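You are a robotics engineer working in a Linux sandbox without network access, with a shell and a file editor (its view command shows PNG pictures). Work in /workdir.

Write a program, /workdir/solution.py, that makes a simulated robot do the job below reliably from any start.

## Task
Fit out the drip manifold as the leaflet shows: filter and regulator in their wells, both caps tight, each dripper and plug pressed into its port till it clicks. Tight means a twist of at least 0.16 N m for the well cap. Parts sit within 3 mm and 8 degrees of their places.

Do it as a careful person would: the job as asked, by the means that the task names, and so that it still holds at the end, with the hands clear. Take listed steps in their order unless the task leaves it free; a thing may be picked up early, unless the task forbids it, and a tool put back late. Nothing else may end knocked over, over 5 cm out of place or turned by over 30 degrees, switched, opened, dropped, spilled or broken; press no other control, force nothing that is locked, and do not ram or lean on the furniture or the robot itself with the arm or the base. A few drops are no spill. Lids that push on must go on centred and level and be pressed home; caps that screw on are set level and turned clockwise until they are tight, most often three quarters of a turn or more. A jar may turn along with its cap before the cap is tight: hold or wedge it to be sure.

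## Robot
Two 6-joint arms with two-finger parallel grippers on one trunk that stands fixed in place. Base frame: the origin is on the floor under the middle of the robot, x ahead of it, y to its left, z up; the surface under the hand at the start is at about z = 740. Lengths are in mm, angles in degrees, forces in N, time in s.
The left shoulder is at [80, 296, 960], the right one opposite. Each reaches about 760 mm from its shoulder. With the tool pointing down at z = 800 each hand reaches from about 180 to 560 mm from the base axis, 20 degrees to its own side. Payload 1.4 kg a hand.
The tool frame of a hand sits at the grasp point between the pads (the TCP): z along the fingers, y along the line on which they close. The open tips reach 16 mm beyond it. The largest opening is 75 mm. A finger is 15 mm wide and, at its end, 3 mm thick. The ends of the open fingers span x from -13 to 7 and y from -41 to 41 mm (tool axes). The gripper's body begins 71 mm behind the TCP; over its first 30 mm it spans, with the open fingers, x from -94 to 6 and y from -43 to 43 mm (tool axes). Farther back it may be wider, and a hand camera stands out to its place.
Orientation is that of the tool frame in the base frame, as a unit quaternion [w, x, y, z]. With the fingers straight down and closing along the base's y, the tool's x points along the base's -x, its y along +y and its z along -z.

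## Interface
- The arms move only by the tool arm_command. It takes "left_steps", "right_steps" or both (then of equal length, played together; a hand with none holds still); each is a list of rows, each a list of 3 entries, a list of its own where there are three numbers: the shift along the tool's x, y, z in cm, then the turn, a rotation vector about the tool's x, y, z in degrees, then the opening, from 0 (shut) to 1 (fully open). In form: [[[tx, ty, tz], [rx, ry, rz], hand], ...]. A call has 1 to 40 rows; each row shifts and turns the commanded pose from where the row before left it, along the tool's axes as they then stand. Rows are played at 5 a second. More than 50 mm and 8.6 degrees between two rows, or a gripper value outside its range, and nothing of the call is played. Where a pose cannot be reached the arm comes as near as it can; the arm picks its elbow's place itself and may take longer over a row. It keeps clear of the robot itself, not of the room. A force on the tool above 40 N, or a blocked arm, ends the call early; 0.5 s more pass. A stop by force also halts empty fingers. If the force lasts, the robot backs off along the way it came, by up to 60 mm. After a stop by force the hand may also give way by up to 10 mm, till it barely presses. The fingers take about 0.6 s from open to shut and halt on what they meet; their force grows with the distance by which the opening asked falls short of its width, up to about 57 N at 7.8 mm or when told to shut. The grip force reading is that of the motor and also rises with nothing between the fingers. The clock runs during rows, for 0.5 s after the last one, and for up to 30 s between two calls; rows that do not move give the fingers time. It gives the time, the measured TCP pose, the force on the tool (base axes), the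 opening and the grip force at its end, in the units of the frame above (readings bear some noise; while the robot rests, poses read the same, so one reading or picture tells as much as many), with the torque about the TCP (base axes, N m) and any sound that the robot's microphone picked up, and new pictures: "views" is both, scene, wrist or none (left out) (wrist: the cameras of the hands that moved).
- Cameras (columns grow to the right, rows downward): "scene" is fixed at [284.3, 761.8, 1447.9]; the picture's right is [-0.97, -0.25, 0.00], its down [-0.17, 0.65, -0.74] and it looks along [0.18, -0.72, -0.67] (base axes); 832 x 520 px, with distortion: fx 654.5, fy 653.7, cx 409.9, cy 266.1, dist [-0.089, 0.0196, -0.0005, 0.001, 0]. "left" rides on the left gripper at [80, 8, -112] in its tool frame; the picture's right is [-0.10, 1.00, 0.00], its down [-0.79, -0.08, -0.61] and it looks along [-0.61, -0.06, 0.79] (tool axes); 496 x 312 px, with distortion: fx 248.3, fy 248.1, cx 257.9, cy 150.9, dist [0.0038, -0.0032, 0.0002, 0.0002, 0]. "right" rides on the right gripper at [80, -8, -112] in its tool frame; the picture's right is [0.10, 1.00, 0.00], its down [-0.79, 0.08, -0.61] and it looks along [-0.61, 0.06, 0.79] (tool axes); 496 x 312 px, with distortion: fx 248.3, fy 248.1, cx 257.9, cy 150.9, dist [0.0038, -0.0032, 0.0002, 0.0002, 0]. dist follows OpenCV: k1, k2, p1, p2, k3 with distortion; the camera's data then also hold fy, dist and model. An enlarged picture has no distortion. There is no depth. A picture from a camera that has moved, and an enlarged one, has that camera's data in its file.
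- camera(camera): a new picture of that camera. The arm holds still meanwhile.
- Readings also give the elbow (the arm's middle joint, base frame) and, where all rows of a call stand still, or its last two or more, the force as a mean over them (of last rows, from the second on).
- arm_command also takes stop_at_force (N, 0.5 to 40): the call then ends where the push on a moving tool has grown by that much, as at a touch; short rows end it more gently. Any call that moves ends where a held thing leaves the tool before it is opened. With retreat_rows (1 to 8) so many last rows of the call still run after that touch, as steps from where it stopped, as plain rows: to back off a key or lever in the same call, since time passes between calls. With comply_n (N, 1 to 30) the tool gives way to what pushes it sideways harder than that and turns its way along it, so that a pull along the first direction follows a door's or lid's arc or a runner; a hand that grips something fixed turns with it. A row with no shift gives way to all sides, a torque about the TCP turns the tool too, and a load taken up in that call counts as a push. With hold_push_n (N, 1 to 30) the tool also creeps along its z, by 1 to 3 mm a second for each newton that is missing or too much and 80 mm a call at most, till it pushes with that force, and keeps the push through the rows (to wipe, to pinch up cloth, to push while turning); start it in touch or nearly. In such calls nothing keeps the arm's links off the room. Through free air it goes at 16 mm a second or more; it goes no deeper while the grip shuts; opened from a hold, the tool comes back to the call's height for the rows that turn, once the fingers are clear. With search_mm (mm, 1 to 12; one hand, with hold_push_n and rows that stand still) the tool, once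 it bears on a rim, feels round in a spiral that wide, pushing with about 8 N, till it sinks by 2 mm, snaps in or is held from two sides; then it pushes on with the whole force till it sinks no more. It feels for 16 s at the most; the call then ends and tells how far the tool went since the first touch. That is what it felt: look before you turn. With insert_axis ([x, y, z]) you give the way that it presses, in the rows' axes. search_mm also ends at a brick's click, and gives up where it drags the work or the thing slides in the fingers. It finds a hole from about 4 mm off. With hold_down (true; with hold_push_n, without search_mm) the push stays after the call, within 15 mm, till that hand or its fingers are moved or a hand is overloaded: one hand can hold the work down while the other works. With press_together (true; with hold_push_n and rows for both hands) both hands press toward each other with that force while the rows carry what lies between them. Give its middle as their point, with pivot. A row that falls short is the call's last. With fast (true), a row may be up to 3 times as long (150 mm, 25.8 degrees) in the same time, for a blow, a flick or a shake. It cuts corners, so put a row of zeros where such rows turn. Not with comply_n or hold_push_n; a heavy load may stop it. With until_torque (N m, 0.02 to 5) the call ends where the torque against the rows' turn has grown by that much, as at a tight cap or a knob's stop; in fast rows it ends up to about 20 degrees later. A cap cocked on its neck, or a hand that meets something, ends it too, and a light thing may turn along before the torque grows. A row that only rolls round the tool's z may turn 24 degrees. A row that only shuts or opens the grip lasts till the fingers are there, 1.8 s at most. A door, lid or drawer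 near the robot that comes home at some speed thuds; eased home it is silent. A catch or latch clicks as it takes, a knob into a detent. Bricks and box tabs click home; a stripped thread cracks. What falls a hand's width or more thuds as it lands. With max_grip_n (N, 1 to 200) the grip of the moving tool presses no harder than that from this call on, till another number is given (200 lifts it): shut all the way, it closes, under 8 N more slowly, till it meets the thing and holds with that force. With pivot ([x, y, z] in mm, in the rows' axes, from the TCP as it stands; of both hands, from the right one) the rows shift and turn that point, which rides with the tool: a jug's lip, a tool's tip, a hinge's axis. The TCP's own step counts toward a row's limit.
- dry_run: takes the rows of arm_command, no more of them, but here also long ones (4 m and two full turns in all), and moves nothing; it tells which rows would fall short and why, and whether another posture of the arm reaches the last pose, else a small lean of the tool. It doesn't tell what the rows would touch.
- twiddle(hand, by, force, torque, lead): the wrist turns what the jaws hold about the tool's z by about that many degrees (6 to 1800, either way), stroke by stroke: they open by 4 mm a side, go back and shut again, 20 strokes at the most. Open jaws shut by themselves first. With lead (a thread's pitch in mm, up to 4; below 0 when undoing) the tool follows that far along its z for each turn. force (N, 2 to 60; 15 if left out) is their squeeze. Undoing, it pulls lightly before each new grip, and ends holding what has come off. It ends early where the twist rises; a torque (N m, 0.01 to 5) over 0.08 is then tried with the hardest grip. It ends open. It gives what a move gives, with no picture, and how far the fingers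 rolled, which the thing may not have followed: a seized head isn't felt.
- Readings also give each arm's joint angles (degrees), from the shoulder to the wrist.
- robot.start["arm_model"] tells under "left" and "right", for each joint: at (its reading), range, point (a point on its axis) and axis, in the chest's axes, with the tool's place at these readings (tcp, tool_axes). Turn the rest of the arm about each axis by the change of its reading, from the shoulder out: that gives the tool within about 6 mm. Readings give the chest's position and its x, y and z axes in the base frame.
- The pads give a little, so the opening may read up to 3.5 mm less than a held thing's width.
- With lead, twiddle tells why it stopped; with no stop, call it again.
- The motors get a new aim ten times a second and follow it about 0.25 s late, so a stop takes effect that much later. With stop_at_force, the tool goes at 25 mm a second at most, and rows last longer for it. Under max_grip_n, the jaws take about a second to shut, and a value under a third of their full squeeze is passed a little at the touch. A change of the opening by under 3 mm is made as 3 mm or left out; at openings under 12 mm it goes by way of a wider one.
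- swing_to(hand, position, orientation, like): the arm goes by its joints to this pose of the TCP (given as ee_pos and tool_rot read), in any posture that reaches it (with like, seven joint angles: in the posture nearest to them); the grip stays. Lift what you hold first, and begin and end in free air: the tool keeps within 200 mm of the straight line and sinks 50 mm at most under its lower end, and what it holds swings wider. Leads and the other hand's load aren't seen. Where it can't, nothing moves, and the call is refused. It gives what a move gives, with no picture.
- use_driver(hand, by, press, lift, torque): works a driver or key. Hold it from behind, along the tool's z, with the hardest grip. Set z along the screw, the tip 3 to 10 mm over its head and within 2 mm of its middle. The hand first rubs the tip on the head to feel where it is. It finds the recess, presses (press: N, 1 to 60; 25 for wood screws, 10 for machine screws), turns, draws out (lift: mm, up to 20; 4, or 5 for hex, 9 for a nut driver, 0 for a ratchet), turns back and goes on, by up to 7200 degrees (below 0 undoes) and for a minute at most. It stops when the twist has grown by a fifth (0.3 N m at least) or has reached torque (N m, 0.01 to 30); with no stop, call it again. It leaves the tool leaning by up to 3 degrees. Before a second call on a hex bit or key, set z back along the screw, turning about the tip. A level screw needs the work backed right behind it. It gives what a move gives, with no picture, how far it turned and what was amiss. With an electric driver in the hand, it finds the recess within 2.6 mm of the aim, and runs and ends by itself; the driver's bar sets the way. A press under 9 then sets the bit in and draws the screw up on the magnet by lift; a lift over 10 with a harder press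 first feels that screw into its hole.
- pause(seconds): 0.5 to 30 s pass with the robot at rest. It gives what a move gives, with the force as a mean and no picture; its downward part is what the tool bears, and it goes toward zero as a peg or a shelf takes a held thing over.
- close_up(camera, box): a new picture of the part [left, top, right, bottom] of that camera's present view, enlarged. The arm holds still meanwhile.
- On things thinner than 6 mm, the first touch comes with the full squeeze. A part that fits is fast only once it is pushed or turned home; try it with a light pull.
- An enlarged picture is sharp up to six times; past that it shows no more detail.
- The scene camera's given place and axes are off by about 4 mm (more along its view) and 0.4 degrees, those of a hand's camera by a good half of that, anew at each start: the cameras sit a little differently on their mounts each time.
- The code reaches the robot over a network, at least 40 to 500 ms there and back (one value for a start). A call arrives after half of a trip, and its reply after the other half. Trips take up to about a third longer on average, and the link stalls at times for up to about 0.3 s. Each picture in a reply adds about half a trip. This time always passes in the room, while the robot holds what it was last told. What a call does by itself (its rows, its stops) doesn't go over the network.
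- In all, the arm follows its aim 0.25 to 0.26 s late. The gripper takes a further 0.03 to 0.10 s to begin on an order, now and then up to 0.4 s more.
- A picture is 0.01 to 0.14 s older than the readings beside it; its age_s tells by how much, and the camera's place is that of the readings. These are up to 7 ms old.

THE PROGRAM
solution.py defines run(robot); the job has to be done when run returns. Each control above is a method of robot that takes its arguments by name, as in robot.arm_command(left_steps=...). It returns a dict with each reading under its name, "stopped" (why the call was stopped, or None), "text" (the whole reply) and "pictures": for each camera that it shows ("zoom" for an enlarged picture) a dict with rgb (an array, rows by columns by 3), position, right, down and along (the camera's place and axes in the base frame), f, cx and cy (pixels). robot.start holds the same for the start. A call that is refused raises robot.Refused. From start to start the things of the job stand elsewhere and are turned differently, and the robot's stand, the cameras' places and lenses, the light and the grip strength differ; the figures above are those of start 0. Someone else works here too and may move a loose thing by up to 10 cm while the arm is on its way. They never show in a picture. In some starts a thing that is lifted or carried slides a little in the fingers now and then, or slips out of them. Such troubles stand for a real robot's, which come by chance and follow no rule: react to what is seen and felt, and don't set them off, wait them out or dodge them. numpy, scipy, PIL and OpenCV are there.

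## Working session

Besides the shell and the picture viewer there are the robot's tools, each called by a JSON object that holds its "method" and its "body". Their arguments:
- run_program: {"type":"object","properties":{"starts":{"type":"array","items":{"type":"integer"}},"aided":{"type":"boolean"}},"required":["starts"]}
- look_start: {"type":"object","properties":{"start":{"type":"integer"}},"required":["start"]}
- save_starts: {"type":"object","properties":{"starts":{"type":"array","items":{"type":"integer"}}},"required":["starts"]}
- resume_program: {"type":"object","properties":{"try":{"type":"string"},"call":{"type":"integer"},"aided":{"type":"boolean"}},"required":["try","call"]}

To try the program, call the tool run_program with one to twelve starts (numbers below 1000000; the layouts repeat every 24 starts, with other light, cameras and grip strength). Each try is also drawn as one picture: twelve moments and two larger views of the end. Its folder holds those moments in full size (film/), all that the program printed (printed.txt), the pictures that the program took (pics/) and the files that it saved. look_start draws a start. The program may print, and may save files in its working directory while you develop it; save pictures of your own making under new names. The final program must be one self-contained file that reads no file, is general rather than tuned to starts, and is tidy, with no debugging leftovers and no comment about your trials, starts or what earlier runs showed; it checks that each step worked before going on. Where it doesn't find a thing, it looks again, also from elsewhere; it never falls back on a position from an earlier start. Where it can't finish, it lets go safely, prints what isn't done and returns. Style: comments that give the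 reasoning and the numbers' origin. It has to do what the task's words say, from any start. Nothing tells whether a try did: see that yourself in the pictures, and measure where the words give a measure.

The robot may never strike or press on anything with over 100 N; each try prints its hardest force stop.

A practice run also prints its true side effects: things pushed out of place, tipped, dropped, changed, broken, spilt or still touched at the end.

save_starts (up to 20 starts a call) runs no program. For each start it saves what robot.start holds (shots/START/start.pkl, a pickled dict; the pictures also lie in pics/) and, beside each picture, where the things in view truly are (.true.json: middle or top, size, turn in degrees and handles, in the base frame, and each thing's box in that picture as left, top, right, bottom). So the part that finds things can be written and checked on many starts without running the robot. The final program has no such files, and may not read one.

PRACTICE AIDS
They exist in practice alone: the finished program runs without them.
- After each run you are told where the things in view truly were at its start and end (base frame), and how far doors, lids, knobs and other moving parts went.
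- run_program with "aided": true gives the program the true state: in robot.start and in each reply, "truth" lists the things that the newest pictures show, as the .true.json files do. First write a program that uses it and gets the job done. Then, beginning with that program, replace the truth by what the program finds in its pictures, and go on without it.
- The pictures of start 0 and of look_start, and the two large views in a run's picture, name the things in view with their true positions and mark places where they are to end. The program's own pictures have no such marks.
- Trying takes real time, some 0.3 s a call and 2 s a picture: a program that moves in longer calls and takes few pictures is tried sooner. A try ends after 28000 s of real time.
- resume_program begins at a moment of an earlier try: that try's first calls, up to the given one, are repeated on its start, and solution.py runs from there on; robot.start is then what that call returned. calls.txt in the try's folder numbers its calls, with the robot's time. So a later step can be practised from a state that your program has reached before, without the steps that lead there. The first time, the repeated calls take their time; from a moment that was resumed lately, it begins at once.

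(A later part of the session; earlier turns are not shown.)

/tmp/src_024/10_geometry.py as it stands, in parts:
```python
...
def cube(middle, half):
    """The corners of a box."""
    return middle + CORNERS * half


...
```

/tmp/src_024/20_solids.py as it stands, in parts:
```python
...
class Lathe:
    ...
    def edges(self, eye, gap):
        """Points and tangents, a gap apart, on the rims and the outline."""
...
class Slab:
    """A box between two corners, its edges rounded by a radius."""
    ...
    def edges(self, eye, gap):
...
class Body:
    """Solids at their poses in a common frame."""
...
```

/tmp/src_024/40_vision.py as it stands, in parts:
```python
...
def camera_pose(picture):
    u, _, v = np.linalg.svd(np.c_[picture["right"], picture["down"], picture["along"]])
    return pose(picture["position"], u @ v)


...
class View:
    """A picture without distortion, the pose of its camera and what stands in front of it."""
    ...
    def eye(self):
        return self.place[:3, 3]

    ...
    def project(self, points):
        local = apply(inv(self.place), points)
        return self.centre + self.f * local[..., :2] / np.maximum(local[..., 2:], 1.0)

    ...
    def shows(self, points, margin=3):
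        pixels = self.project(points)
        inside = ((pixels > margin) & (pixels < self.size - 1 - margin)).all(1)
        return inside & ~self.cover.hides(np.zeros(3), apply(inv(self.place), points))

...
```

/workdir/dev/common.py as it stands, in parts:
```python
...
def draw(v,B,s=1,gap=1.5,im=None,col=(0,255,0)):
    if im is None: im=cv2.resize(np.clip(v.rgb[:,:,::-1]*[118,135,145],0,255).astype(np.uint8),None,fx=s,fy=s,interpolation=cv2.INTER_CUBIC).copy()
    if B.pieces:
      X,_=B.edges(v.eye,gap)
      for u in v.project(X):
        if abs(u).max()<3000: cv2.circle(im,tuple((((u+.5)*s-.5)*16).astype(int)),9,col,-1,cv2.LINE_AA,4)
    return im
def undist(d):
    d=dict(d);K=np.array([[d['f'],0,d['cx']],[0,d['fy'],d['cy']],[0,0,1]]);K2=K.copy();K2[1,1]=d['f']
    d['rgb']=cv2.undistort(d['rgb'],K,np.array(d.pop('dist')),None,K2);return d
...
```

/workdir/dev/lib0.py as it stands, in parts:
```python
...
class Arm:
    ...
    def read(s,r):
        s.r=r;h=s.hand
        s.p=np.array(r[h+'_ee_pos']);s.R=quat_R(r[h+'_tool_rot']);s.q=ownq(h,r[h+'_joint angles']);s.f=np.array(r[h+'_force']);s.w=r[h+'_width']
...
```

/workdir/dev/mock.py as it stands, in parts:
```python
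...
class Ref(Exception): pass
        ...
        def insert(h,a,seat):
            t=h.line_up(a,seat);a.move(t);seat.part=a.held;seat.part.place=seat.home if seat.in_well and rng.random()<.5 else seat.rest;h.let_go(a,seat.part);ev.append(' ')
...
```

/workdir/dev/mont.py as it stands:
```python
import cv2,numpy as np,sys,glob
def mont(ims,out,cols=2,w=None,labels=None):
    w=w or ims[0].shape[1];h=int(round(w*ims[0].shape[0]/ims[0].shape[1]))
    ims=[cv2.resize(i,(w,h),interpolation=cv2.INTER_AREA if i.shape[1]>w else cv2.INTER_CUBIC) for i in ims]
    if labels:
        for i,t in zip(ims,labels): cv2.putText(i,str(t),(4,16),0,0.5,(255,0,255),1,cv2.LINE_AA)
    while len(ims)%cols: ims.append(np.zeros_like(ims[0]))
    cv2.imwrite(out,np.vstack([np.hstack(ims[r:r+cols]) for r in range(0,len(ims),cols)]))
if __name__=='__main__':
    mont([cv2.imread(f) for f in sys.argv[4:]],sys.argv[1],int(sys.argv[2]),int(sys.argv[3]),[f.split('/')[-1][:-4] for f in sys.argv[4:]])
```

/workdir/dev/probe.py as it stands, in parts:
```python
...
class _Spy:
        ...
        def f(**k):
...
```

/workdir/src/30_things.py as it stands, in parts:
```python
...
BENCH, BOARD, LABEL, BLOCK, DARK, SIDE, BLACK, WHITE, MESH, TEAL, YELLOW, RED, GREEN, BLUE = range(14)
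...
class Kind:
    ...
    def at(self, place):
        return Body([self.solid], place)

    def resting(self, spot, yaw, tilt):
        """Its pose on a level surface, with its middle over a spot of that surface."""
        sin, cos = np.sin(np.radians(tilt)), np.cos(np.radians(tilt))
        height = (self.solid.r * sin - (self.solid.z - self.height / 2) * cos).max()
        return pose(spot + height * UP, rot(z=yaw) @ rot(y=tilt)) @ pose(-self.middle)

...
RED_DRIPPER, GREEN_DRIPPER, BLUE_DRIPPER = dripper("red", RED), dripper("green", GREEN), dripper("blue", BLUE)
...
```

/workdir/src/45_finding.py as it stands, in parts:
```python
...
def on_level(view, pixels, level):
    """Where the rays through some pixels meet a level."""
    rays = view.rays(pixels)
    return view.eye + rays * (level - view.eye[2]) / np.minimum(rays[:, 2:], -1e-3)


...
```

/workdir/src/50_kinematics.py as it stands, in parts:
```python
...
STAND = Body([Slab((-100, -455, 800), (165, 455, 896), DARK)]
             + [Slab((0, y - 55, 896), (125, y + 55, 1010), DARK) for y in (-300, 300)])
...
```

{"method": "run_program", "body": {"starts": [50,70,61,73,75,77,78,80,82,84], "aided": true}}

```text
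start 50: the program ran to its end; ended at 2093 s after 1060 calls; force stops 0; side effects: none; picture: runs/027_start50/film.png
truly, at the start (base frame, mm): mesh filter middle [315.0, 261.0, 767.0], turned -33.0 degrees; pressure regulator middle [711.0, 261.0, 767.0], turned 127.0 degrees; well cap middle [591.0, 66.0, 756.0], turned -156.0 degrees; well cap middle [265.0, -15.0, 756.0], turned 12.0 degrees; red dripper middle [552.0, -440.0, 751.0], turned 133.0 degrees; blue dripper middle [557.0, -247.0, 751.0], turned -5.0 degrees; blanking plug middle [591.0, -45.0, 749.0], turned 75.0 degrees; green dripper middle [352.0, -44.0, 751.0], turned 79.0 degrees; green dripper middle [339.0, -347.0, 751.0], turned -31.0 degrees; blanking plug middle [602.0, -106.0, 749.0], turned -128.0 degrees; red dripper middle [349.0, -91.0, 751.0], turned 56.0 degrees; blue dripper middle [594.0, -412.0, 751.0], turned -11.0 degrees; dripper block middle [490.0, -330.0, 749.0], turned -90.0 degrees
truly, at the end (base frame, mm): mesh filter middle [480.0, 67.0, 794.0], turned 108.0 degrees; pressure regulator middle [480.0, -5.0, 793.0], turned 116.0 degrees; well cap middle [480.0, -5.0, 810.0], turned -179.0 degrees; well cap middle [480.0, 68.0, 810.0], turned 98.0 degrees; red dripper middle [506.0, -158.0, 796.0], turned -80.0 degrees; blue dripper middle [506.0, -202.0, 796.0], turned 162.0 degrees; blanking plug middle [506.0, -114.0, 793.0], turned -177.0 degrees; green dripper middle [506.0, -70.0, 796.0], turned 171.0 degrees; green dripper middle [454.0, -202.0, 796.0], turned 150.0 degrees; blanking plug middle [454.0, -158.0, 793.0], turned 164.0 degrees; red dripper middle [454.0, -70.0, 796.0], turned -161.0 degrees; blue dripper middle [454.0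, -114.0, 796.0], turned -132.0 degrees
All parts are fitted.

start 70: the program ran to its end; ended at 1149 s after 681 calls; force stops 0; side effects: none; picture: runs/027_start70/film.png
truly, at the start (base frame, mm): mesh filter middle [466.0, -49.0, 767.0], turned 162.0 degrees; pressure regulator middle [427.0, -80.0, 767.0], turned -102.0 degrees; well cap middle [539.0, -179.0, 756.0], turned -3.0 degrees; well cap middle [726.0, -253.0, 756.0], turned 57.0 degrees; red dripper middle [117.0, -594.0, 751.0], turned -21.0 degrees; blue dripper middle [246.0, -448.0, 751.0], turned -30.0 degrees; blanking plug middle [233.0, -315.0, 749.0], turned 69.0 degrees; green dripper middle [304.0, -655.0, 751.0], turned 168.0 degrees; green dripper middle [81.0, -457.0, 751.0], turned 102.0 degrees; blanking plug middle [500.0, -469.0, 749.0], turned 49.0 degrees; red dripper middle [432.0, -446.0, 751.0], turned -76.0 degrees; blue dripper middle [412.0, -501.0, 751.0], turned -167.0 degrees; dripper block middle [219.0, -544.0, 749.0], turned -135.0 degrees; leaflet middle [674.0, -540.0, 873.0], turned -141.0 degrees
truly, at the end (base frame, mm): mesh filter middle [494.0, -256.0, 793.0], turned 171.0 degrees; pressure regulator middle [441.0, -308.0, 793.0], turned -168.0 degrees; well cap middle [442.0, -308.0, 810.0], turned -101.0 degrees; well cap middle [494.0, -256.0, 810.0], turned 80.0 degrees; blue dripper middle [246.0, -448.0, 751.0], turned -30.0 degrees; blanking plug middle [233.0, -315.0, 749.0], turned 69.0 degrees; green dripper middle [284.0, -429.0, 796.0], turned -128.0 degrees; green dripper middle [81.0, -457.0, 751.0], turned 102.0 degrees; blanking plug middle [500.0, -469.0, 749.0], turned 49.0 degrees; red dripper middle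 [352.0, -434.0, 796.0], turned -164.0 degrees; blue dripper middle [412.0, -501.0, 751.0], turned -167.0 degrees; dripper block middle [219.0, -544.0, 749.0], turned -135.0 degrees
Trying again: a green dripper seems to lie where no hand gets at it
Trying again: a green dripper seems to lie where no hand gets at it
Trying again: a green dripper seems to lie where no hand gets at it
Trying again: a green dripper seems to lie where no hand gets at it
Trying again: a green dripper seems to lie where no hand gets at it
Giving up: a green dripper seems to lie where no hand gets at it
Not fitted: green dripper, blue dripper, blue dripper, plug, plug

start 61: the program ran to its end; ended at 2160 s after 1071 calls; force stops 0; side effects: none; picture: runs/027_start61/film.png
truly, at the start (base frame, mm): mesh filter middle [641.0, 283.0, 767.0], turned 27.0 degrees; pressure regulator middle [380.0, 393.0, 767.0], turned 116.0 degrees; well cap middle [292.0, 220.0, 756.0], turned 89.0 degrees; well cap middle [371.0, 319.0, 756.0], turned 49.0 degrees; red dripper middle [329.0, 91.0, 751.0], turned -33.0 degrees; blue dripper middle [417.0, -290.0, 751.0], turned 104.0 degrees; blanking plug middle [682.0, -47.0, 749.0], turned 155.0 degrees; green dripper middle [492.0, -280.0, 751.0], turned -9.0 degrees; green dripper middle [581.0, 4.0, 751.0], turned 94.0 degrees; blanking plug middle [335.0, -212.0, 749.0], turned 99.0 degrees; red dripper middle [624.0, -188.0, 751.0], turned 52.0 degrees; blue dripper middle [392.0, 89.0, 751.0], turned -60.0 degrees; dripper block middle [490.0, -180.0, 749.0], turned -90.0 degrees
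truly, at the end (base frame, mm): mesh filter middle [481.0, 218.0, 793.0], turned -21.0 degrees; pressure regulator middle [480.0, 145.0, 793.0], turned 143.0 degrees; well cap middle [480.0, 145.0, 810.0], turned -177.0 degrees; well cap middle [480.0, 218.0, 810.0], turned 109.0 degrees; red dripper middle [454.0, 80.0, 796.0], turned 168.0 degrees; blue dripper middle [454.0, 36.0, 796.0], turned -162.0 degrees; blanking plug middle [506.0, 36.0, 793.0], turned -72.0 degrees; green dripper middle [506.0, 80.0, 796.0], turned -169.0 degrees; green dripper middle [454.0, -52.0, 796.0], turned -144.0 degrees; blanking plug middle [454.0, -8.0, 793.0], turned -172.0 degrees; red dripper middle [506.0, -8.0, 796.0], turned 139.0 degrees; blue dripper middle [506.0, -52.0, 796.0], turned 145.0 degrees
All parts are fitted.

start 73: the program ran to its end; ended at 2113 s after 1045 calls; force stops 0; side effects: none; picture: runs/027_start73/film.png
truly, at the start (base frame, mm): mesh filter middle [392.0, 302.0, 767.0], turned -115.0 degrees; pressure regulator middle [520.0, 104.0, 767.0], turned 37.0 degrees; well cap middle [253.0, 98.0, 756.0], turned 170.0 degrees; well cap middle [609.0, 104.0, 756.0], turned -60.0 degrees; red dripper middle [648.0, -269.0, 751.0], turned -80.0 degrees; blue dripper middle [589.0, -94.0, 751.0], turned 124.0 degrees; blanking plug middle [589.0, -301.0, 749.0], turned 23.0 degrees; green dripper middle [369.0, -136.0, 751.0], turned 168.0 degrees; green dripper middle [348.0, -245.0, 751.0], turned -49.0 degrees; blanking plug middle [601.0, -176.0, 749.0], turned 17.0 degrees; red dripper middle [341.0, -426.0, 751.0], turned -61.0 degrees; blue dripper middle [364.0, -343.0, 751.0], turned -29.0 degrees; dripper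 block middle [490.0, -380.0, 749.0], turned -90.0 degrees
truly, at the end (base frame, mm): mesh filter middle [480.0, 18.0, 793.0], turned -85.0 degrees; pressure regulator middle [479.0, -55.0, 793.0], turned -22.0 degrees; well cap middle [480.0, 18.0, 810.0], turned 103.0 degrees; well cap middle [480.0, -55.0, 810.0], turned -109.0 degrees; red dripper middle [454.0, -120.0, 796.0], turned 151.0 degrees; blue dripper middle [506.0, -252.0, 796.0], turned -167.0 degrees; blanking plug middle [454.0, -208.0, 793.0], turned -123.0 degrees; green dripper middle [454.0, -252.0, 796.0], turned -96.0 degrees; green dripper middle [506.0, -120.0, 796.0], turned -179.0 degrees; blanking plug middle [506.0, -164.0, 793.0], turned 168.0 degrees; red dripper middle [506.0, -208.0, 796.0], turned -136.0 degrees; blue dripper middle [454.0, -164.0, 796.0], turned -108.0 degrees
Trying again: the plug sits badly in the fingers
All parts are fitted.

start 75: the program ran to its end; ended at 2041 s after 1051 calls; force stops 0; side effects: none; picture: runs/027_start75/film.png
truly, at the start (base frame, mm): mesh filter middle [337.0, 117.0, 767.0], turned 17.0 degrees; pressure regulator middle [496.0, 390.0, 767.0], turned -67.0 degrees; well cap middle [311.0, 295.0, 756.0], turned 160.0 degrees; well cap middle [422.0, 474.0, 756.0], turned 62.0 degrees; red dripper middle [337.0, -245.0, 751.0], turned -127.0 degrees; blue dripper middle [371.0, -95.0, 751.0], turned 31.0 degrees; blanking plug middle [623.0, -145.0, 749.0], turned 106.0 degrees; green dripper middle [605.0, -83.0, 751.0], turned 100.0 degrees; green dripper middle [350.0, -9.0, 751.0], turned -120.0 degrees; blanking plug middle [647.0, -266.0, 749.0], turned -114.0 degrees; red dripper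 middle [379.0, -13.0, 751.0], turned 179.0 degrees; blue dripper middle [493.0, -269.0, 751.0], turned 145.0 degrees; dripper block middle [490.0, -180.0, 749.0], turned -90.0 degrees
truly, at the end (base frame, mm): mesh filter middle [480.0, 217.0, 794.0], turned 99.0 degrees; pressure regulator middle [479.0, 145.0, 793.0], turned -121.0 degrees; well cap middle [480.0, 145.0, 810.0], turned 35.0 degrees; well cap middle [480.0, 218.0, 810.0], turned 69.0 degrees; red dripper middle [454.0, 80.0, 796.0], turned 160.0 degrees; blue dripper middle [454.0, 36.0, 796.0], turned -147.0 degrees; blanking plug middle [506.0, 36.0, 793.0], turned 169.0 degrees; green dripper middle [506.0, 80.0, 796.0], turned 88.0 degrees; green dripper middle [454.0, -52.0, 796.0], turned -158.0 degrees; blanking plug middle [454.0, -8.0, 793.0], turned 115.0 degrees; red dripper middle [506.0, -8.0, 796.0], turned 96.0 degrees; blue dripper middle [506.0, -52.0, 796.0], turned -72.0 degrees
Trying again: a green dripper isn't where it was
All parts are fitted.

start 77: the program ran to its end; ended at 1988 s after 939 calls; force stops 0; side effects: none; picture: runs/027_start77/film.png
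truly, at the start (base frame, mm): mesh filter middle [671.0, 264.0, 767.0], turned 87.0 degrees; pressure regulator middle [611.0, 257.0, 767.0], turned 153.0 degrees; well cap middle [331.0, -56.0, 756.0], turned -42.0 degrees; well cap middle [543.0, 225.0, 756.0], turned 19.0 degrees; red dripper middle [371.0, -180.0, 751.0], turned 51.0 degrees; blue dripper middle [449.0, -435.0, 751.0], turned 74.0 degrees; blanking plug middle [463.0, -251.0, 749.0], turned -47.0 degrees; green dripper middle [574.0, -78.0, 752.0], turned 1.0 degrees; green dripper middle [359.0, -126.0, 751.0], turned 162.0 degrees; blanking plug middle [628.0, -209.0, 749.0], turned 70.0 degrees; red dripper middle [376.0, -246.0, 751.0], turned -73.0 degrees; blue dripper middle [571.0, -400.0, 751.0], turned -95.0 degrees; dripper block middle [490.0, -330.0, 749.0], turned -90.0 degrees
truly, at the end (base frame, mm): well cap middle [480.0, -5.0, 810.0], turned 14.0 degrees; well cap middle [480.0, 68.0, 810.0], turned -17.0 degrees; red dripper middle [506.0, -158.0, 796.0], turned -136.0 degrees; blue dripper middle [454.0, -114.0, 796.0], turned -121.0 degrees; blanking plug middle [506.0, -114.0, 793.0], turned 169.0 degrees; green dripper middle [506.0, -70.0, 796.0], turned -74.0 degrees; green dripper middle [454.0, -202.0, 796.0], turned -91.0 degrees; blanking plug middle [454.0, -158.0, 793.0], turned 145.0 degrees; red dripper middle [454.0, -70.0, 796.0], turned 151.0 degrees; blue dripper middle [506.0, -202.0, 796.0], turned 139.0 degrees
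Trying again: the left arm can't reach there
Trying again: the left arm can't reach there
Trying again: the green dripper lies otherwise than it seemed
All parts are fitted.

start 78: the program ran to its end; ended at 1803 s after 1020 calls; force stops 1, the hardest at 40 N; side effects: none; picture: runs/027_start78/film.png
truly, at the start (base frame, mm): mesh filter middle [634.0, 253.0, 767.0], turned -170.0 degrees; pressure regulator middle [396.0, 490.0, 767.0], turned 63.0 degrees; well cap middle [455.0, 386.0, 756.0], turned 167.0 degrees; well cap middle [621.0, 91.0, 756.0], turned -74.0 degrees; red dripper middle [341.0, 115.0, 751.0], turned 132.0 degrees; blue dripper middle [414.0, -293.0, 751.0], turned 165.0 degrees; blanking plug middle [471.0, -308.0, 749.0], turned 7.0 degrees; green dripper middle [634.0, -181.0, 751.0], turned -78.0 degrees; green dripper middle [648.0, -139.0, 751.0], turned -75.0 degrees; blanking plug middle [357.0, -219.0, 749.0], turned -34.0 degrees; red dripper middle [464.0, -99.0, 751.0], turned 65.0 degrees; blue dripper middle [622.0, -241.0, 751.0], turned 163.0 degrees; dripper block middle [490.0, -180.0, 749.0], turned -90.0 degrees
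truly, at the end (base frame, mm): well cap middle [480.0, 218.0, 810.0], turned 94.0 degrees; well cap middle [480.0, 145.0, 810.0], turned -73.0 degrees; red dripper middle [454.0, 80.0, 796.0], turned -135.0 degrees; blue dripper middle [454.0, 36.0, 796.0], turned -177.0 degrees; blanking plug middle [454.0, -8.0, 793.0], turned 166.0 degrees; green dripper middle [506.0, 80.0, 796.0], turned -169.0 degrees; green dripper middle [454.0, -52.0, 796.0], turned -124.0 degrees; blanking plug middle [506.0, 36.0, 793.0], turned -161.0 degrees; red dripper middle [506.0, -8.0, 796.0], turned -130.0 degrees; blue dripper middle [506.0, -52.0, 796.0], turned -73.0 degrees
Trying again: a plug isn't where it was
Trying again: the left arm stopped: stopped in row 3 (left hand): the force on the tool passed its limit at 40 N (the readings are from after the stop); the commanded pose is now the measured one
All parts are fitted.

start 80: the program ran to its end; ended at 1864 s after 939 calls; force stops 0; side effects: none; picture: runs/027_start80/film.png
truly, at the start (base frame, mm): mesh filter middle [520.0, 206.0, 767.0], turned 95.0 degrees; pressure regulator middle [610.0, 78.0, 767.0], turned -91.0 degrees; well cap middle [607.0, -189.0, 756.0], turned 1.0 degrees; well cap middle [587.0, 162.0, 756.0], turned 27.0 degrees; red dripper middle [596.0, -482.0, 751.0], turned -162.0 degrees; blue dripper middle [352.0, -402.0, 751.0], turned 134.0 degrees; blanking plug middle [297.0, -265.0, 749.0], turned 161.0 degrees; green dripper middle [569.0, -95.0, 751.0], turned 159.0 degrees; green dripper middle [436.0, -485.0, 751.0], turned -100.0 degrees; blanking plug middle [492.0, -547.0, 749.0], turned 77.0 degrees; red dripper middle [377.0, -305.0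, 751.0], turned -123.0 degrees; blue dripper middle [608.0, -361.0, 751.0], turned 164.0 degrees; dripper block middle [490.0, -380.0, 749.0], turned -90.0 degrees
truly, at the end (base frame, mm): pressure regulator middle [479.0, -55.0, 793.0], turned -121.0 degrees; well cap middle [480.0, -55.0, 810.0], turned 3.0 degrees; well cap middle [480.0, 18.0, 810.0], turned -17.0 degrees; red dripper middle [454.0, -120.0, 796.0], turned 106.0 degrees; blue dripper middle [506.0, -252.0, 796.0], turned -96.0 degrees; blanking plug middle [454.0, -208.0, 793.0], turned 156.0 degrees; green dripper middle [454.0, -252.0, 796.0], turned -99.0 degrees; green dripper middle [506.0, -120.0, 796.0], turned -167.0 degrees; blanking plug middle [506.0, -164.0, 793.0], turned 167.0 degrees; red dripper middle [506.0, -208.0, 796.0], turned 157.0 degrees; blue dripper middle [454.0, -164.0, 796.0], turned -108.0 degrees
Trying again: a red dripper isn't where it was
All parts are fitted.

start 82: the program ran to its end; ended at 2078 s after 1024 calls; force stops 0; side effects: none; picture: runs/027_start82/film.png
truly, at the start (base frame, mm): mesh filter middle [460.0, 329.0, 767.0], turned -145.0 degrees; pressure regulator middle [558.0, 104.0, 767.0], turned 67.0 degrees; well cap middle [434.0, 143.0, 756.0], turned -75.0 degrees; well cap middle [574.0, -75.0, 756.0], turned -176.0 degrees; red dripper middle [610.0, -302.0, 751.0], turned -80.0 degrees; blue dripper middle [327.0, -239.0, 751.0], turned 150.0 degrees; blanking plug middle [383.0, -181.0, 749.0], turned 132.0 degrees; green dripper middle [436.0, -495.0, 751.0], turned 122.0 degrees; green dripper middle [331.0, -174.0, 751.0], turned -20.0 degrees; blanking plug middle [718.0, -312.0, 749.0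], turned -19.0 degrees; red dripper middle [358.0, -412.0, 751.0], turned -169.0 degrees; blue dripper middle [385.0, -493.0, 751.0], turned -1.0 degrees; dripper block middle [490.0, -380.0, 749.0], turned -90.0 degrees
truly, at the end (base frame, mm): mesh filter middle [481.0, 18.0, 794.0], turned -137.0 degrees; pressure regulator middle [480.0, -55.0, 793.0], turned 38.0 degrees; well cap middle [480.0, 18.0, 810.0], turned -40.0 degrees; well cap middle [480.0, -55.0, 810.0], turned -170.0 degrees; red dripper middle [506.0, -208.0, 796.0], turned -127.0 degrees; blue dripper middle [506.0, -252.0, 796.0], turned -100.0 degrees; blanking plug middle [454.0, -208.0, 793.0], turned 168.0 degrees; green dripper middle [454.0, -252.0, 796.0], turned -94.0 degrees; green dripper middle [506.0, -120.0, 796.0], turned -149.0 degrees; blanking plug middle [772.0, -275.0, 749.0], turned 16.0 degrees; red dripper middle [454.0, -120.0, 796.0], turned 152.0 degrees; blue dripper middle [454.0, -164.0, 796.0], turned -124.0 degrees
Trying again: the right arm stopped: stopped in row 2 (right hand): the held thing left the tool; the commanded pose is now the measured one
Trying again: the plug lies otherwise than it seemed
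Trying again: a plug isn't where it was
Trying again: a plug seems to lie where no hand gets at it
Trying again: a plug isn't where it was
Trying again: a plug isn't where it was
Trying again: a plug isn't where it was
Trying again: a plug isn't where it was
Giving up: a plug isn't where it was
Not fitted: plug

start 84: the program ran to its end; ended at 2096 s after 1148 calls; force stops 0; side effects: none; picture: runs/027_start84/film.png
truly, at the start (base frame, mm): mesh filter middle [587.0, 178.0, 767.0], turned 151.0 degrees; pressure regulator middle [520.0, 363.0, 767.0], turned -157.0 degrees; well cap middle [358.0, 40.0, 756.0], turned -18.0 degrees; well cap middle [496.0, 303.0, 756.0], turned -56.0 degrees; red dripper middle [326.0, -126.0, 751.0], turned 77.0 degrees; blue dripper middle [345.0, -200.0, 751.0], turned 89.0 degrees; blanking plug middle [622.0, 80.0, 749.0], turned 5.0 degrees; green dripper middle [339.0, -72.0, 751.0], turned -117.0 degrees; green dripper middle [444.0, -283.0, 751.0], turned -5.0 degrees; blanking plug middle [516.0, -313.0, 749.0], turned -148.0 degrees; blue dripper middle [619.0, -199.0, 751.0], turned 32.0 degrees; dripper block middle [490.0, -180.0, 749.0], turned -90.0 degrees
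truly, at the end (base frame, mm): mesh filter middle [480.0, 218.0, 794.0], turned 171.0 degrees; pressure regulator middle [481.0, 144.0, 793.0], turned -180.0 degrees; well cap middle [480.0, 145.0, 810.0], turned 46.0 degrees; well cap middle [480.0, 218.0, 810.0], turned -78.0 degrees; red dripper middle [506.0, -8.0, 796.0], turned 178.0 degrees; blue dripper middle [454.0, 36.0, 796.0], turned -112.0 degrees; blanking plug middle [506.0, 36.0, 793.0], turned -167.0 degrees; green dripper middle [454.0, -52.0, 796.0], turned -74.0 degrees; green dripper middle [506.0, 80.0, 796.0], turned -166.0 degrees; blanking plug middle [454.0, -8.0, 793.0], turned -172.0 degrees; red dripper middle [454.0, 80.0, 796.0], turned -113.0 degrees; blue dripper middle [506.0, -52.0, 796.0], turned 173.0 degrees
Trying again: a cap doesn't get tight
Trying again: a cap isn't in its seat
All parts are fitted.
```

```bash
cd /workdir; f(){ grep -vE "sight|CHANGED|settle" runs/027_start$1/log.txt | grep -B$2 -A$3 -m$4 "SETBACK" | sed -e 's/TRUE//; s/  */ /g' | cut -c1-150; echo; }; f 82 6 3 6; f 84 5 6 2; f 77 3 1 2;  f 73 5 2 1; grep -B7 -m1 "force on the tool" runs/027_start78/log.txt | cut -c1-100
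```

```text
1493.0 #800 push 1.5 [-0.1 -0.1 -1.8] -> [ 0.7 -0. -1.6] tilt 0.3 [506.0, -252.0, 797.0] y-106 t0 [-7.8, 1.8, 4.7]
1493.0 #801 inhand True q 0.58 moved [ 0. 0. -0.] 0.1 deg w 20.7 ERR [ 0.6 0. -1.8] 0 o129
1501.6 #806 inserted tries 7 fast False [506.0, -252.0, 797.0] y-106 t0
1501.6 #806 PRESS blue dripper
1508.0 #808 sits True blue dripper q 0.83 e 118 [0.1 0.3 1.2] tilt 0.3 [506.0, -252.0, 797.0] y-106 t0 o132
1514.9 #811 < arm_command stopped in row 2 (right hand): the held thing left the tool; the commanded pose is now the measured one ['stopped in row 2 (
1514.9 #811 SETBACK in _play : the right arm stopped: stopped in row 2 (right hand): the held thing left the tool; the commanded pose is now the measu
1521.2 #817 sits True blue dripper q 0.87 e 112 [-0.1 0.5 1.3] tilt 0.6 [506.0, -252.0, 797.0] y-100 t0 o134
1521.2 #817 PRESS blue dripper
1526.2 #819 sits True blue dripper q 0.81 e 118 [0.4 0.4 0.6] tilt 0.3 [506.0, -252.0, 797.0] y-100 t0 o136
--
1617.4 #871 push 14 [-0.9 -1. -1.8] [4.4, 0.7, 13.3]
1618.7 #872 < arm_command ['heard: snap']
1618.7 #872 push 18 [-1.1 -1.2 -3.6] [-3.2, -2.1, 21.2]
1625.3 #877 sits True blue dripper q 0.80 e 122 [-0. 0.1 -0.1] tilt 0.3 [454.0, -164.0, 796.0] y-124 t0 o148
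1625.3 #877 PICK plug [ 719. -300. 749.] 0.58 right L45 sl0 g-45 sk0 open40 q[ 2. 74. 47. 16. -15. 15.]
1647.6 #879 rest plug q 0.44 at [ 710.9 -293.8 749.2] yaw 173 tilt 90.0 | err [-7.1 18.2 0.2] yaw -19.0 tilt 90 o149
1647.6 #879 SETBACK in pick_up : the plug lies otherwise than it seemed
1647.6 #879 PICK plug [ 384. -171. 749.] 0.56 right L-25 sl0 g-115 sk0 open32 q[ 39. 36. 124. 19. -25. -93.]
1674.2 #882 rest plug q 0.63 at [ 384. -170.7 748.9] yaw -48 tilt 90.3 | err [ 1. 10.3 -0.1] yaw 132.0 tilt 90 o151
1690.8 #892 inhand True q 0.70 moved [ 0.4 -0.2 -1. ] 2.5 deg w 16.4 ERR [0.4 0.1 0.7] -0 o152
--
1797.8 #951 < arm_command ['heard: snap']
1797.8 #951 push 14 [-3.7 -2. -3. ] [0.2, -0.5, 19.6]
1803.7 #956 sits True plug q 0.81 e 64 [-0.2 -0.2 0.3] tilt 0.3 [454.0, -208.0, 793.0] y168 t0 o163
1803.7 #956 RAKE plug [ 711. -294. 749.] 0.25 right [-5. 81. 35. 30. 3. 86.] lean 35 [-70. 0.]
1816.9 #958 rest plug q 0.68 at [ 719.3 -297.5 748.4] yaw 162 tilt 90.0 | err [ 1.3 14.5 -0.6] yaw -19.0 tilt 90 o164
1841.8 #973 rest plug q 0.00 at [ 683.5 -320.7 749. ] yaw -136 tilt 90.0 | err [-88.5 -45.7 0. ] yaw 16.0 tilt 90 o165
1841.8 #973 SETBACK in look_again : a plug isn't where it was
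1841.8 #973 SEEK ['plug']
1847.1 #976 rest plug q 0.65 at [ 775. -260.9 749.1] yaw 105 tilt 90.0 | err [ 3. 14.1 0.1] yaw 16.0 tilt 90 o166
1847.1 #976 SETBACK in fetch : a plug seems to lie where no hand gets at it
1847.1 #976 SEEK ['plug']
1867.7 #982 rest plug q 0.24 at [ 818.5 -251.6 748.9] yaw 85 tilt 89.9 | err [46.5 23.4 -0.1] yaw 16.0 tilt 90 o167
1867.7 #983 rest plug q 0.62 at [ 773.3 -262.5 749. ] yaw 106 tilt 89.9 | err [ 1.3 12.5 -0. ] yaw 16.0 tilt 90 o168
1867.7 #983 RAKE plug [ 773. -262. 749.] 0.14 right [-6. 94. 29. -6. 18. 81.] lean 65 [-68. -18.]
1888.8 #985 rest plug q 0.00 at [ 762.4 -261.1 749. ] yaw 64 tilt 90.0 | err [-9.6 13.9 0. ] yaw 16.0 tilt 90 o169
1888.8 #985 SETBACK in look_again : a plug isn't where it was
1888.8 #985 SEEK ['plug']
1913.7 #992 rest plug q 0.25 at [ 818.5 -251.6 748.9] yaw 84 tilt 89.9 | err [46.5 23.4 -0.1] yaw 16.0 tilt 90 o170
1913.7 #993 rest plug q 0.61 at [ 773.3 -262.5 749. ] yaw 106 tilt 89.9 | err [ 1.3 12.5 -0. ] yaw 16.0 tilt 90 o171
1913.7 #993 RAKE plug [ 773. -262. 749.] 0.14 right [-6. 94. 29. -6. 18. 81.] lean 65 [-68. -18.]
1934.3 #995 rest plug q 0.00 at [ 765.8 -278.8 749. ] yaw -90 tilt 90.0 | err [-6.2 -3.8 0. ] yaw 16.0 tilt 90 o172
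1934.3 #995 SETBACK in look_again : a plug isn't where it was
1934.3 #995 SEEK ['plug']
1959.5 #1002 rest plug q 0.24 at [ 818.3 -250.9 749.1] yaw 83 tilt 90.0 | err [46.3 24.1 0.1] yaw 16.0 tilt 90 o173
1959.5 #1003 rest plug q 0.68 at [ 773.2 -262.5 749. ] yaw 106 tilt 89.9 | err [ 1.2 12.5 -0. ] yaw 16.0 tilt 90 o174

 294.0 #132 push 1.5 [-1.9 0.2 0.5] -> [-1.6 0.1 0.7] tilt 0.5 [478.0, 218.0, 822.0] y61 t1 [-3.6, 1.6, 2.0]
 294.0 #133 inhand True q 0.82 moved [-0. -0. -0.] 0.2 deg w 40.1 ERR [ 0.5 -0.1 -2.7] -1 o051
 301.1 #138 inserted tries 1 fast False [477.0, 215.0, 821.0] y69 t5
 301.1 #138 SCREW stroke 219
 307.0 #140 sits True cap q 0.62 e 50 [-1.6 -1.5 12.1] tilt 3.2 [477.0, 215.0, 821.0] y69 t5 o054
 380.4 #181 SETBACK in screw : a cap doesn't get tight
 382.1 #183 sits False cap q 0.07 e -31 [ 0.1 0.2 -0.1] tilt 1.0 [496.0, 303.0, 756.0] y-56 t0 o056
 385.7 #185 sits False cap q 0.00 e -47 [ 0. -0. 8.6] tilt 0.3 [496.0, 303.0, 756.0] y-56 t0 o058
 389.2 #187 sits False cap q 0.00 e -51 [ 0. -0. 8.8] tilt 0.3 [496.0, 303.0, 756.0] y-56 t0 o060
 389.2 #187 SETBACK in inspect : a cap isn't in its seat
 389.2 #187 SEEK ['cap']
 394.9 #190 rest cap q 0.08 at [562. 299.7 755.4] yaw -61 tilt 0.1 | err [-8. -6.3 -0.6] yaw -113.0 tilt 180 o061
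 405.8 #196 rest cap q 0.91 at [571.5 308.2 755.5] yaw 113 tilt 179.9 | err [ 1.5 2.2 -0.5] yaw -113.0 tilt 180 o062
 405.8 #196 PICK cap [496. 305. 755.] 0.79 left L40 sl0 g40 sk0 open64 q[ -9. 43. 99. 27. 39. -72.]
 421.8 #200 rest cap q 0.90 at [495.6 303.7 755.1] yaw -14 tilt 0.4 | err [-0.4 0.7 -0.9] yaw -56.0 tilt 0 o065
 438.3 #211 inhand True q 0.73 moved [-0.9 0.2 -0.3] 0.9 deg w 40.6 ERR [ 0.6 -1. -1.2] -0 o066

 735.1 #325 inhand True q 0.65 moved [-0.1 0.1 0.2] 0.8 deg w 40.5 ERR [ 0.3 0.2 -0.5] 1 o058
 744.4 #330 inserted tries 1 fast False [480.0, -5.0, 819.0] y14 t0
 744.4 #330 SCREW stroke 150
 744.4 #330 SETBACK in screw : the left arm can't reach there
 748.3 #332 sits True cap q 0.79 e 126 [ 0.1 -0.2 9. ] tilt 0.0 [480.0, -5.0, 819.0] y14 t0 o061
 748.3 #332 SCREW stroke 162
 748.3 #332 SETBACK in screw : the left arm can't reach there
 752.3 #334 sits True cap q 0.71 e 112 [ 0. -0.3 9. ] tilt 0.1 [480.0, -5.0, 819.0] y14 t0 o063

1828.0 #898 push 1.5 [ 1.1 0.1 12.5] -> [-0.4 -1.8 7.8] tilt 0.7 [502.0, -165.0, 803.0] y-167 t15 [-0.4, -1.8, 4.6]
1836.4 #904 push 1.5 [ 1.2 0.8 10.5] -> [1.3 0.2 6.8] tilt 0.5 [505.0, -163.0, 802.0] y-168 t15 [-4.0, -2.7, 5.9]
1842.4 #908 push 1.5 [ 3.3 0.3 10.5] -> [ 2.1 -0.8 6.9] tilt 0.9 [505.0, -164.0, 802.0] y-170 t15 [-3.7, -2.4, 6.4]
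1850.0 #913 push 1.5 [-0.9 0.1 12.1] -> [-2.4 -0.5 7.8] tilt 0.6 [500.0, -165.0, 803.0] y-171 t15 [-2.4, 0.3, 5.9]
1853.7 #916 inhand True q 0.86 moved [ 0.8 -0. -2.6] 15.6 deg w 16.5 ERR [0.5 0.7 0.7] -1 o142
1853.7 #916 SETBACK in insert : the plug sits badly in the fingers
1857.3 #918 inhand True q 0.87 moved [ 0.1 0. -0.1] 0.1 deg w 16.5 ERR [-0.6 1.1 0.4] -0 o143
1857.3 #918 SET DOWN None

1718.2 #970 PRESS plug
1737.1 #975 sight True q 0.75 [ 2.46  4.44 -0.97] [0.09 0.25 0.42] o154
1737.1 #975   sits True plug q 0.76 e 54 [-0.   0.4  1.8] tilt 0.8 TRUE [506.0, 36.0, 794.0] y-154 t
1755.6 #989   push 2 [ 4.2 -3.1  7.9] [-3.9, 2.5, 1.1]
1756.9 #990   push 6 [-2.9  2.2 -1.9] [6.6, -4.4, 6.6]
1758.3 #991   push 10 [-3.2  2.  -2.2] [-5.0, 4.1, 12.6]
1759.7 #992   push 14 [-5.2  3.4 -4.1] [4.5, -2.2, 14.6]
1760.8 #993    < arm_command stopped in row 3 (left hand): the force on the tool passed its limit at
```

```bash
cd /workdir/dev; export OMP_NUM_THREADS=1 OPENBLAS_NUM_THREADS=1; cat > /tmp/t2.py <<'EOF'
import sys;sys.path.insert(0,'/workdir/dev')
from common import *
def load(p):
    d=json.load(open(p+'.json'));d['rgb']=cv2.imread(p+'.png')[:,:,::-1].copy();return d
d=load('/workdir/runs/027_start70/pics/000_scene');print(list(d));
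if 'f' not in d: d['f']=d['fx']
d=undist(d);v=View(d,camera_pose(d),np.array([145,135,118.]));print(v.eye)
im=draw(v,STAND+GREEN_DRIPPER.at(GREEN_DRIPPER.resting(np.array([81,-457,740.]),102,90)),2,6)
cv2.imwrite('/workdir/v/b.jpg',im[300:1040,:1300])
EOF
python /tmp/t2.py; cd ..; rm -f v/a.jpg; python dev/mont.py v/a.jpg 4 400 runs/027_start82/o149* runs/027_start82/o164* runs/027_start82/o169* runs/027_start82/o172*; grep -A1 "#958 rest" runs/027_start82/log.txt | cut -c1-220
```

```text
['position', 'right', 'down', 'along', 'f', 'cx', 'cy', 'fy', 'dist', 'model', 'age_s', 'rgb']
[-690.7 -678.8 1626.4]
1816.9 #958 rest plug q 0.68 at [ 719.3 -297.5  748.4] yaw 162 tilt 90.0 | TRUE err [ 1.3 14.5 -0.6] yaw -19.0 tilt 90 o164
1833.6 #969   settle n 10 2.0 [ 2.87 -0.27  4.54] [-0.64 -0.89 -0.81] lags [[-0.4, 0.5, -1.1, -0.1, -0.4, -0.5], [0.3, 1.3, 1.5, 0.5, 0.6, 0.9]]
```

View /workdir/v/b.jpg

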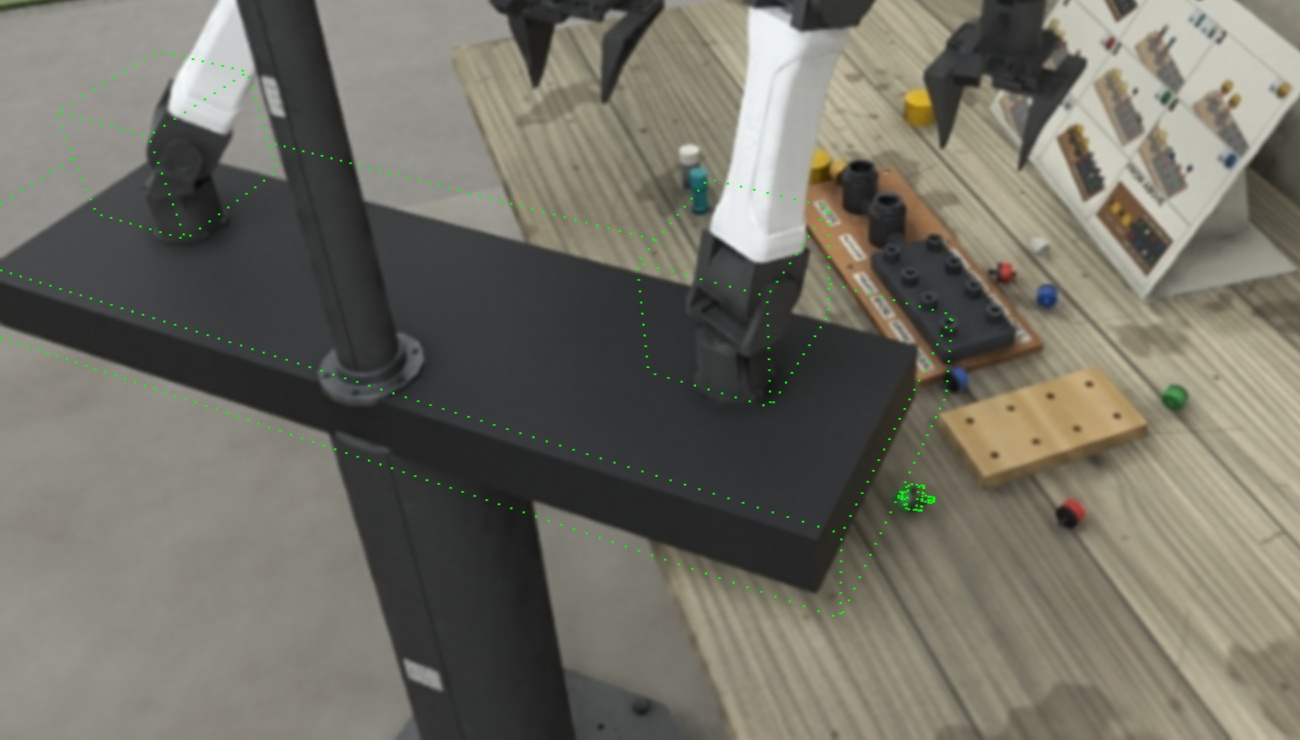

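View /workdir/v/a.jpg

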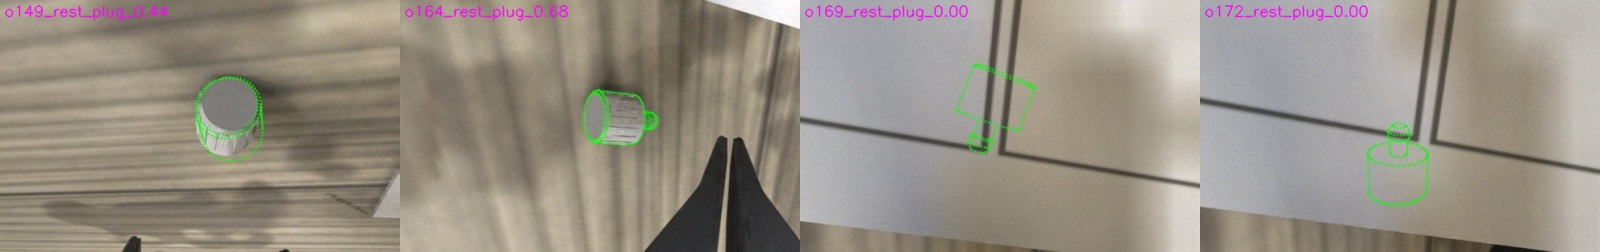

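```bash
cd /workdir/dev; export OMP_NUM_THREADS=1 OPENBLAS_NUM_THREADS=1; cat >> /tmp/t2.py <<'EOF'
P=(np.array([(915,345),(820,540),(817,590),(916,385),(0,268),(0,262),(140,163),(0,318),(735,385),(185,222)])+(0,300)+.5)/2-.5
for z in(893,880): print(z,on_level(v,P,z)[:,:2].round().tolist())
for z in(840,830,820,810): print(z,on_level(v,P[[2,3,7]],z)[:,:2].round().tolist())
print([(s,np.round(json.load(open(f'/workdir/shots/{s}/pics/000_scene.json'))['position']).tolist()) for s in range(24) if json.load(open(f'/workdir/shots/{s}/pics/000_scene.json'))['position'][0]<0])
EOF
python /tmp/t2.py
```

```text
['position', 'right', 'down', 'along', 'f', 'cx', 'cy', 'fy', 'dist', 'model', 'age_s', 'rgb']
[-690.7 -678.8 1626.4]
893 [[118.0, -437.0], [-109.0, -442.0], [-151.0, -457.0], [71.0, -454.0], [-96.0, 372.0], [-89.0, 380.0], [87.0, 388.0], [-148.0, 312.0], [15.0, -317.0], [24.0, 269.0]]
880 [[132.0, -433.0], [-99.0, -438.0], [-141.0, -453.0], [85.0, -450.0], [-85.0, 391.0], [-78.0, 399.0], [101.0, 407.0], [-138.0, 330.0], [28.0, -310.0], [37.0, 286.0]]
840 [[-112.0, -441.0], [126.0, -438.0], [-109.0, 384.0]]
830 [[-104.0, -438.0], [137.0, -435.0], [-101.0, 398.0]]
820 [[-97.0, -435.0], [147.0, -432.0], [-94.0, 411.0]]
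810 [[-90.0, -432.0], [157.0, -429.0], [-87.0, 425.0]]
[(21, [-181.0, -1421.0, 1802.0])]
```

```bash
cd /workdir/dev; export OMP_NUM_THREADS=1 OPENBLAS_NUM_THREADS=1; cat > s1.py <<'EOF'
# fit the beam's box to the scene pictures
from common import *
def load(p):
    d=json.load(open(p+'.json'));d['rgb']=cv2.imread(p+'.png')[:,:,::-1].copy();d=undist(d);return View(d,camera_pose(d),np.array([145,135,118.]))
F=sorted(glob.glob('/workdir/shots/*/pics/000_scene.png'))+sorted(glob.glob('/workdir/runs/02[67]*/pics/000_scene.png'))
V=[(f,load(f[:-4])) for f in F]
p=np.array([-92,143,432,812,870.])
def box(p): return Body([Slab((p[0],-p[2],p[3]),(p[1],p[2],p[4]),DARK)])
V=[(f,v) for f,v in V if v.shows(box(p).edges(v.eye,20)[0]).sum()>15];print(len(V))
def mask(v,p):
    c=cube(np.array([(p[0]+p[1])/2,0,(p[3]+p[4])/2]),np.array([(p[1]-p[0])/2,p[2],(p[4]-p[3])/2]));m=np.zeros(v.rgb.shape[:2],np.uint8)
    cv2.fillConvexPoly(m,cv2.convexHull((v.project(c)*16).astype(np.int32)),255,cv2.LINE_AA,4);return m
D=[np.where(v.rgb.mean(2)<.55,1.,-1.).astype(np.float32) for f,v in V]
def cost(p): return -sum((mask(v,p)*d).sum() for (f,v),d in zip(V,D))/255e3
from scipy.optimize import minimize
for p0 in (p,p+[-10,-10,8,15,20]):
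    r=minimize(cost,p0,method='Nelder-Mead',options=dict(initial_simplex=np.vstack([p0,p0+12*np.eye(5)]),xatol=.3,fatol=.01));print(r.x,r.fun)
ims=[draw(v,box(r.x),1,8) for f,v in sorted(V,key=lambda x:-mask(x[1],p).sum())[:6]]
cv2.imwrite('/workdir/v/b.jpg',cv2.resize(np.vstack([np.hstack(ims[:3]),np.hstack(ims[3:])]),None,fx=.7,fy=.7,interpolation=cv2.INTER_AREA))
EOF
python s1.py 2>&1 | tail -4
```

```text
    line = np.tile(np.insert(np.array(signs, float), axis, 0), (count, 1))
    c = c.reshape(-1, n).repeat(nrep, 0)
ValueError: negative dimensions are not allowed
```

View /workdir/v/b.jpg

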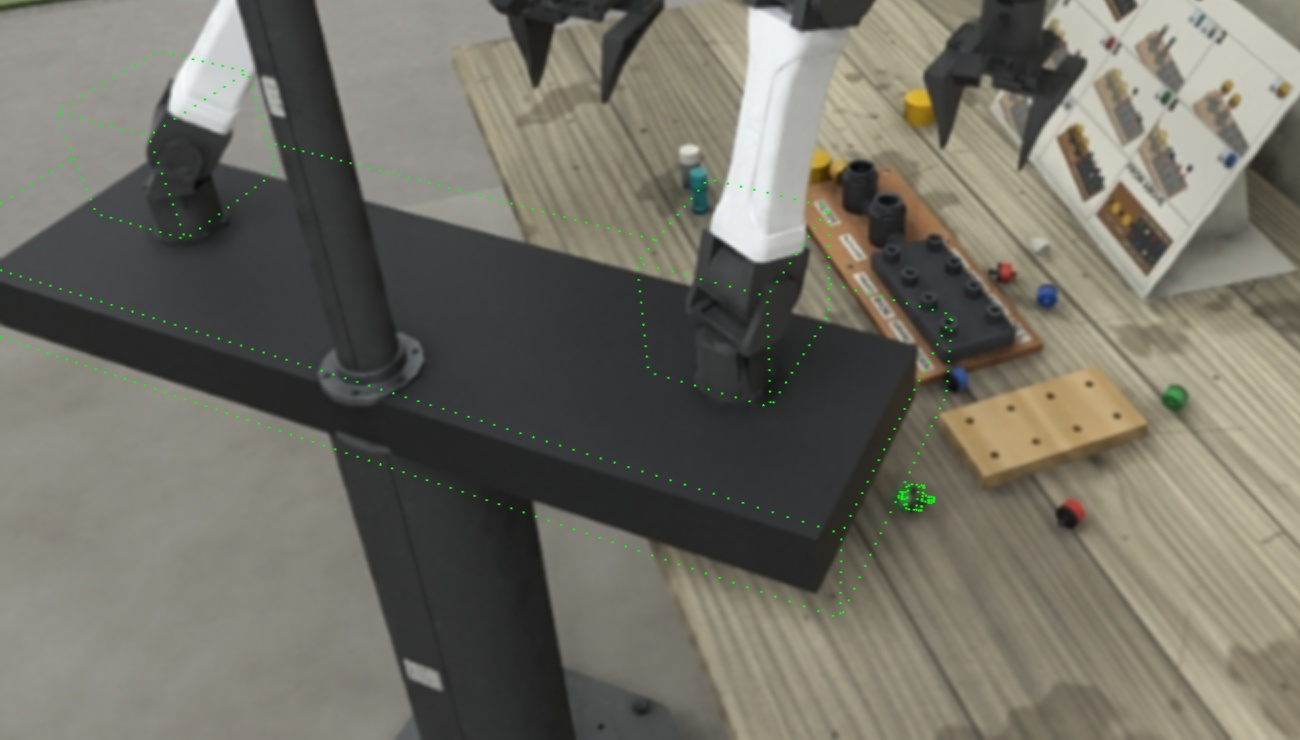

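```bash
cd /workdir/dev; export OMP_NUM_THREADS=1 OPENBLAS_NUM_THREADS=1; rm -f ../v/b.jpg; python - <<'EOF'
s=open('s1.py').read()
s=s[:s.index('D=[np.where')]+'''
W=sorted(V,key=lambda x:-(mask(x[1],p)*(x[1].rgb.mean(2)<.5)).sum())[:6];print([(f.split('/')[3],v.eye.round().tolist()) for f,v in W])
ims=[draw(v,box(p),1,8) for f,v in W]
cv2.imwrite('/workdir/v/b.jpg',cv2.resize(np.vstack([np.hstack(ims[:3]),np.hstack(ims[3:])]),None,fx=.75,fy=.75,interpolation=cv2.INTER_AREA))
'''
open('s1.py','w').write(s.replace("02[67]*","027*"))
EOF
python s1.py 2>&1 | tail -4
```

```text
/workdir/dev/s1.py:14: RuntimeWarning: overflow encountered in scalar negative
  W=sorted(V,key=lambda x:-(mask(x[1],p)*(x[1].rgb.mean(2)<.5)).sum())[:6];print([(f.split('/')[3],v.eye.round().tolist()) for f,v in W])
34
[('1', [42.0, -773.0, 1395.0]), ('027_start70', [-691.0, -679.0, 1626.0]), ('12', [256.0, -566.0, 1626.0]), ('027_start82', [-48.0, -872.0, 1835.0]), ('6', [150.0, -623.0, 1412.0]), ('19', [68.0, -461.0, 1655.0])]
```

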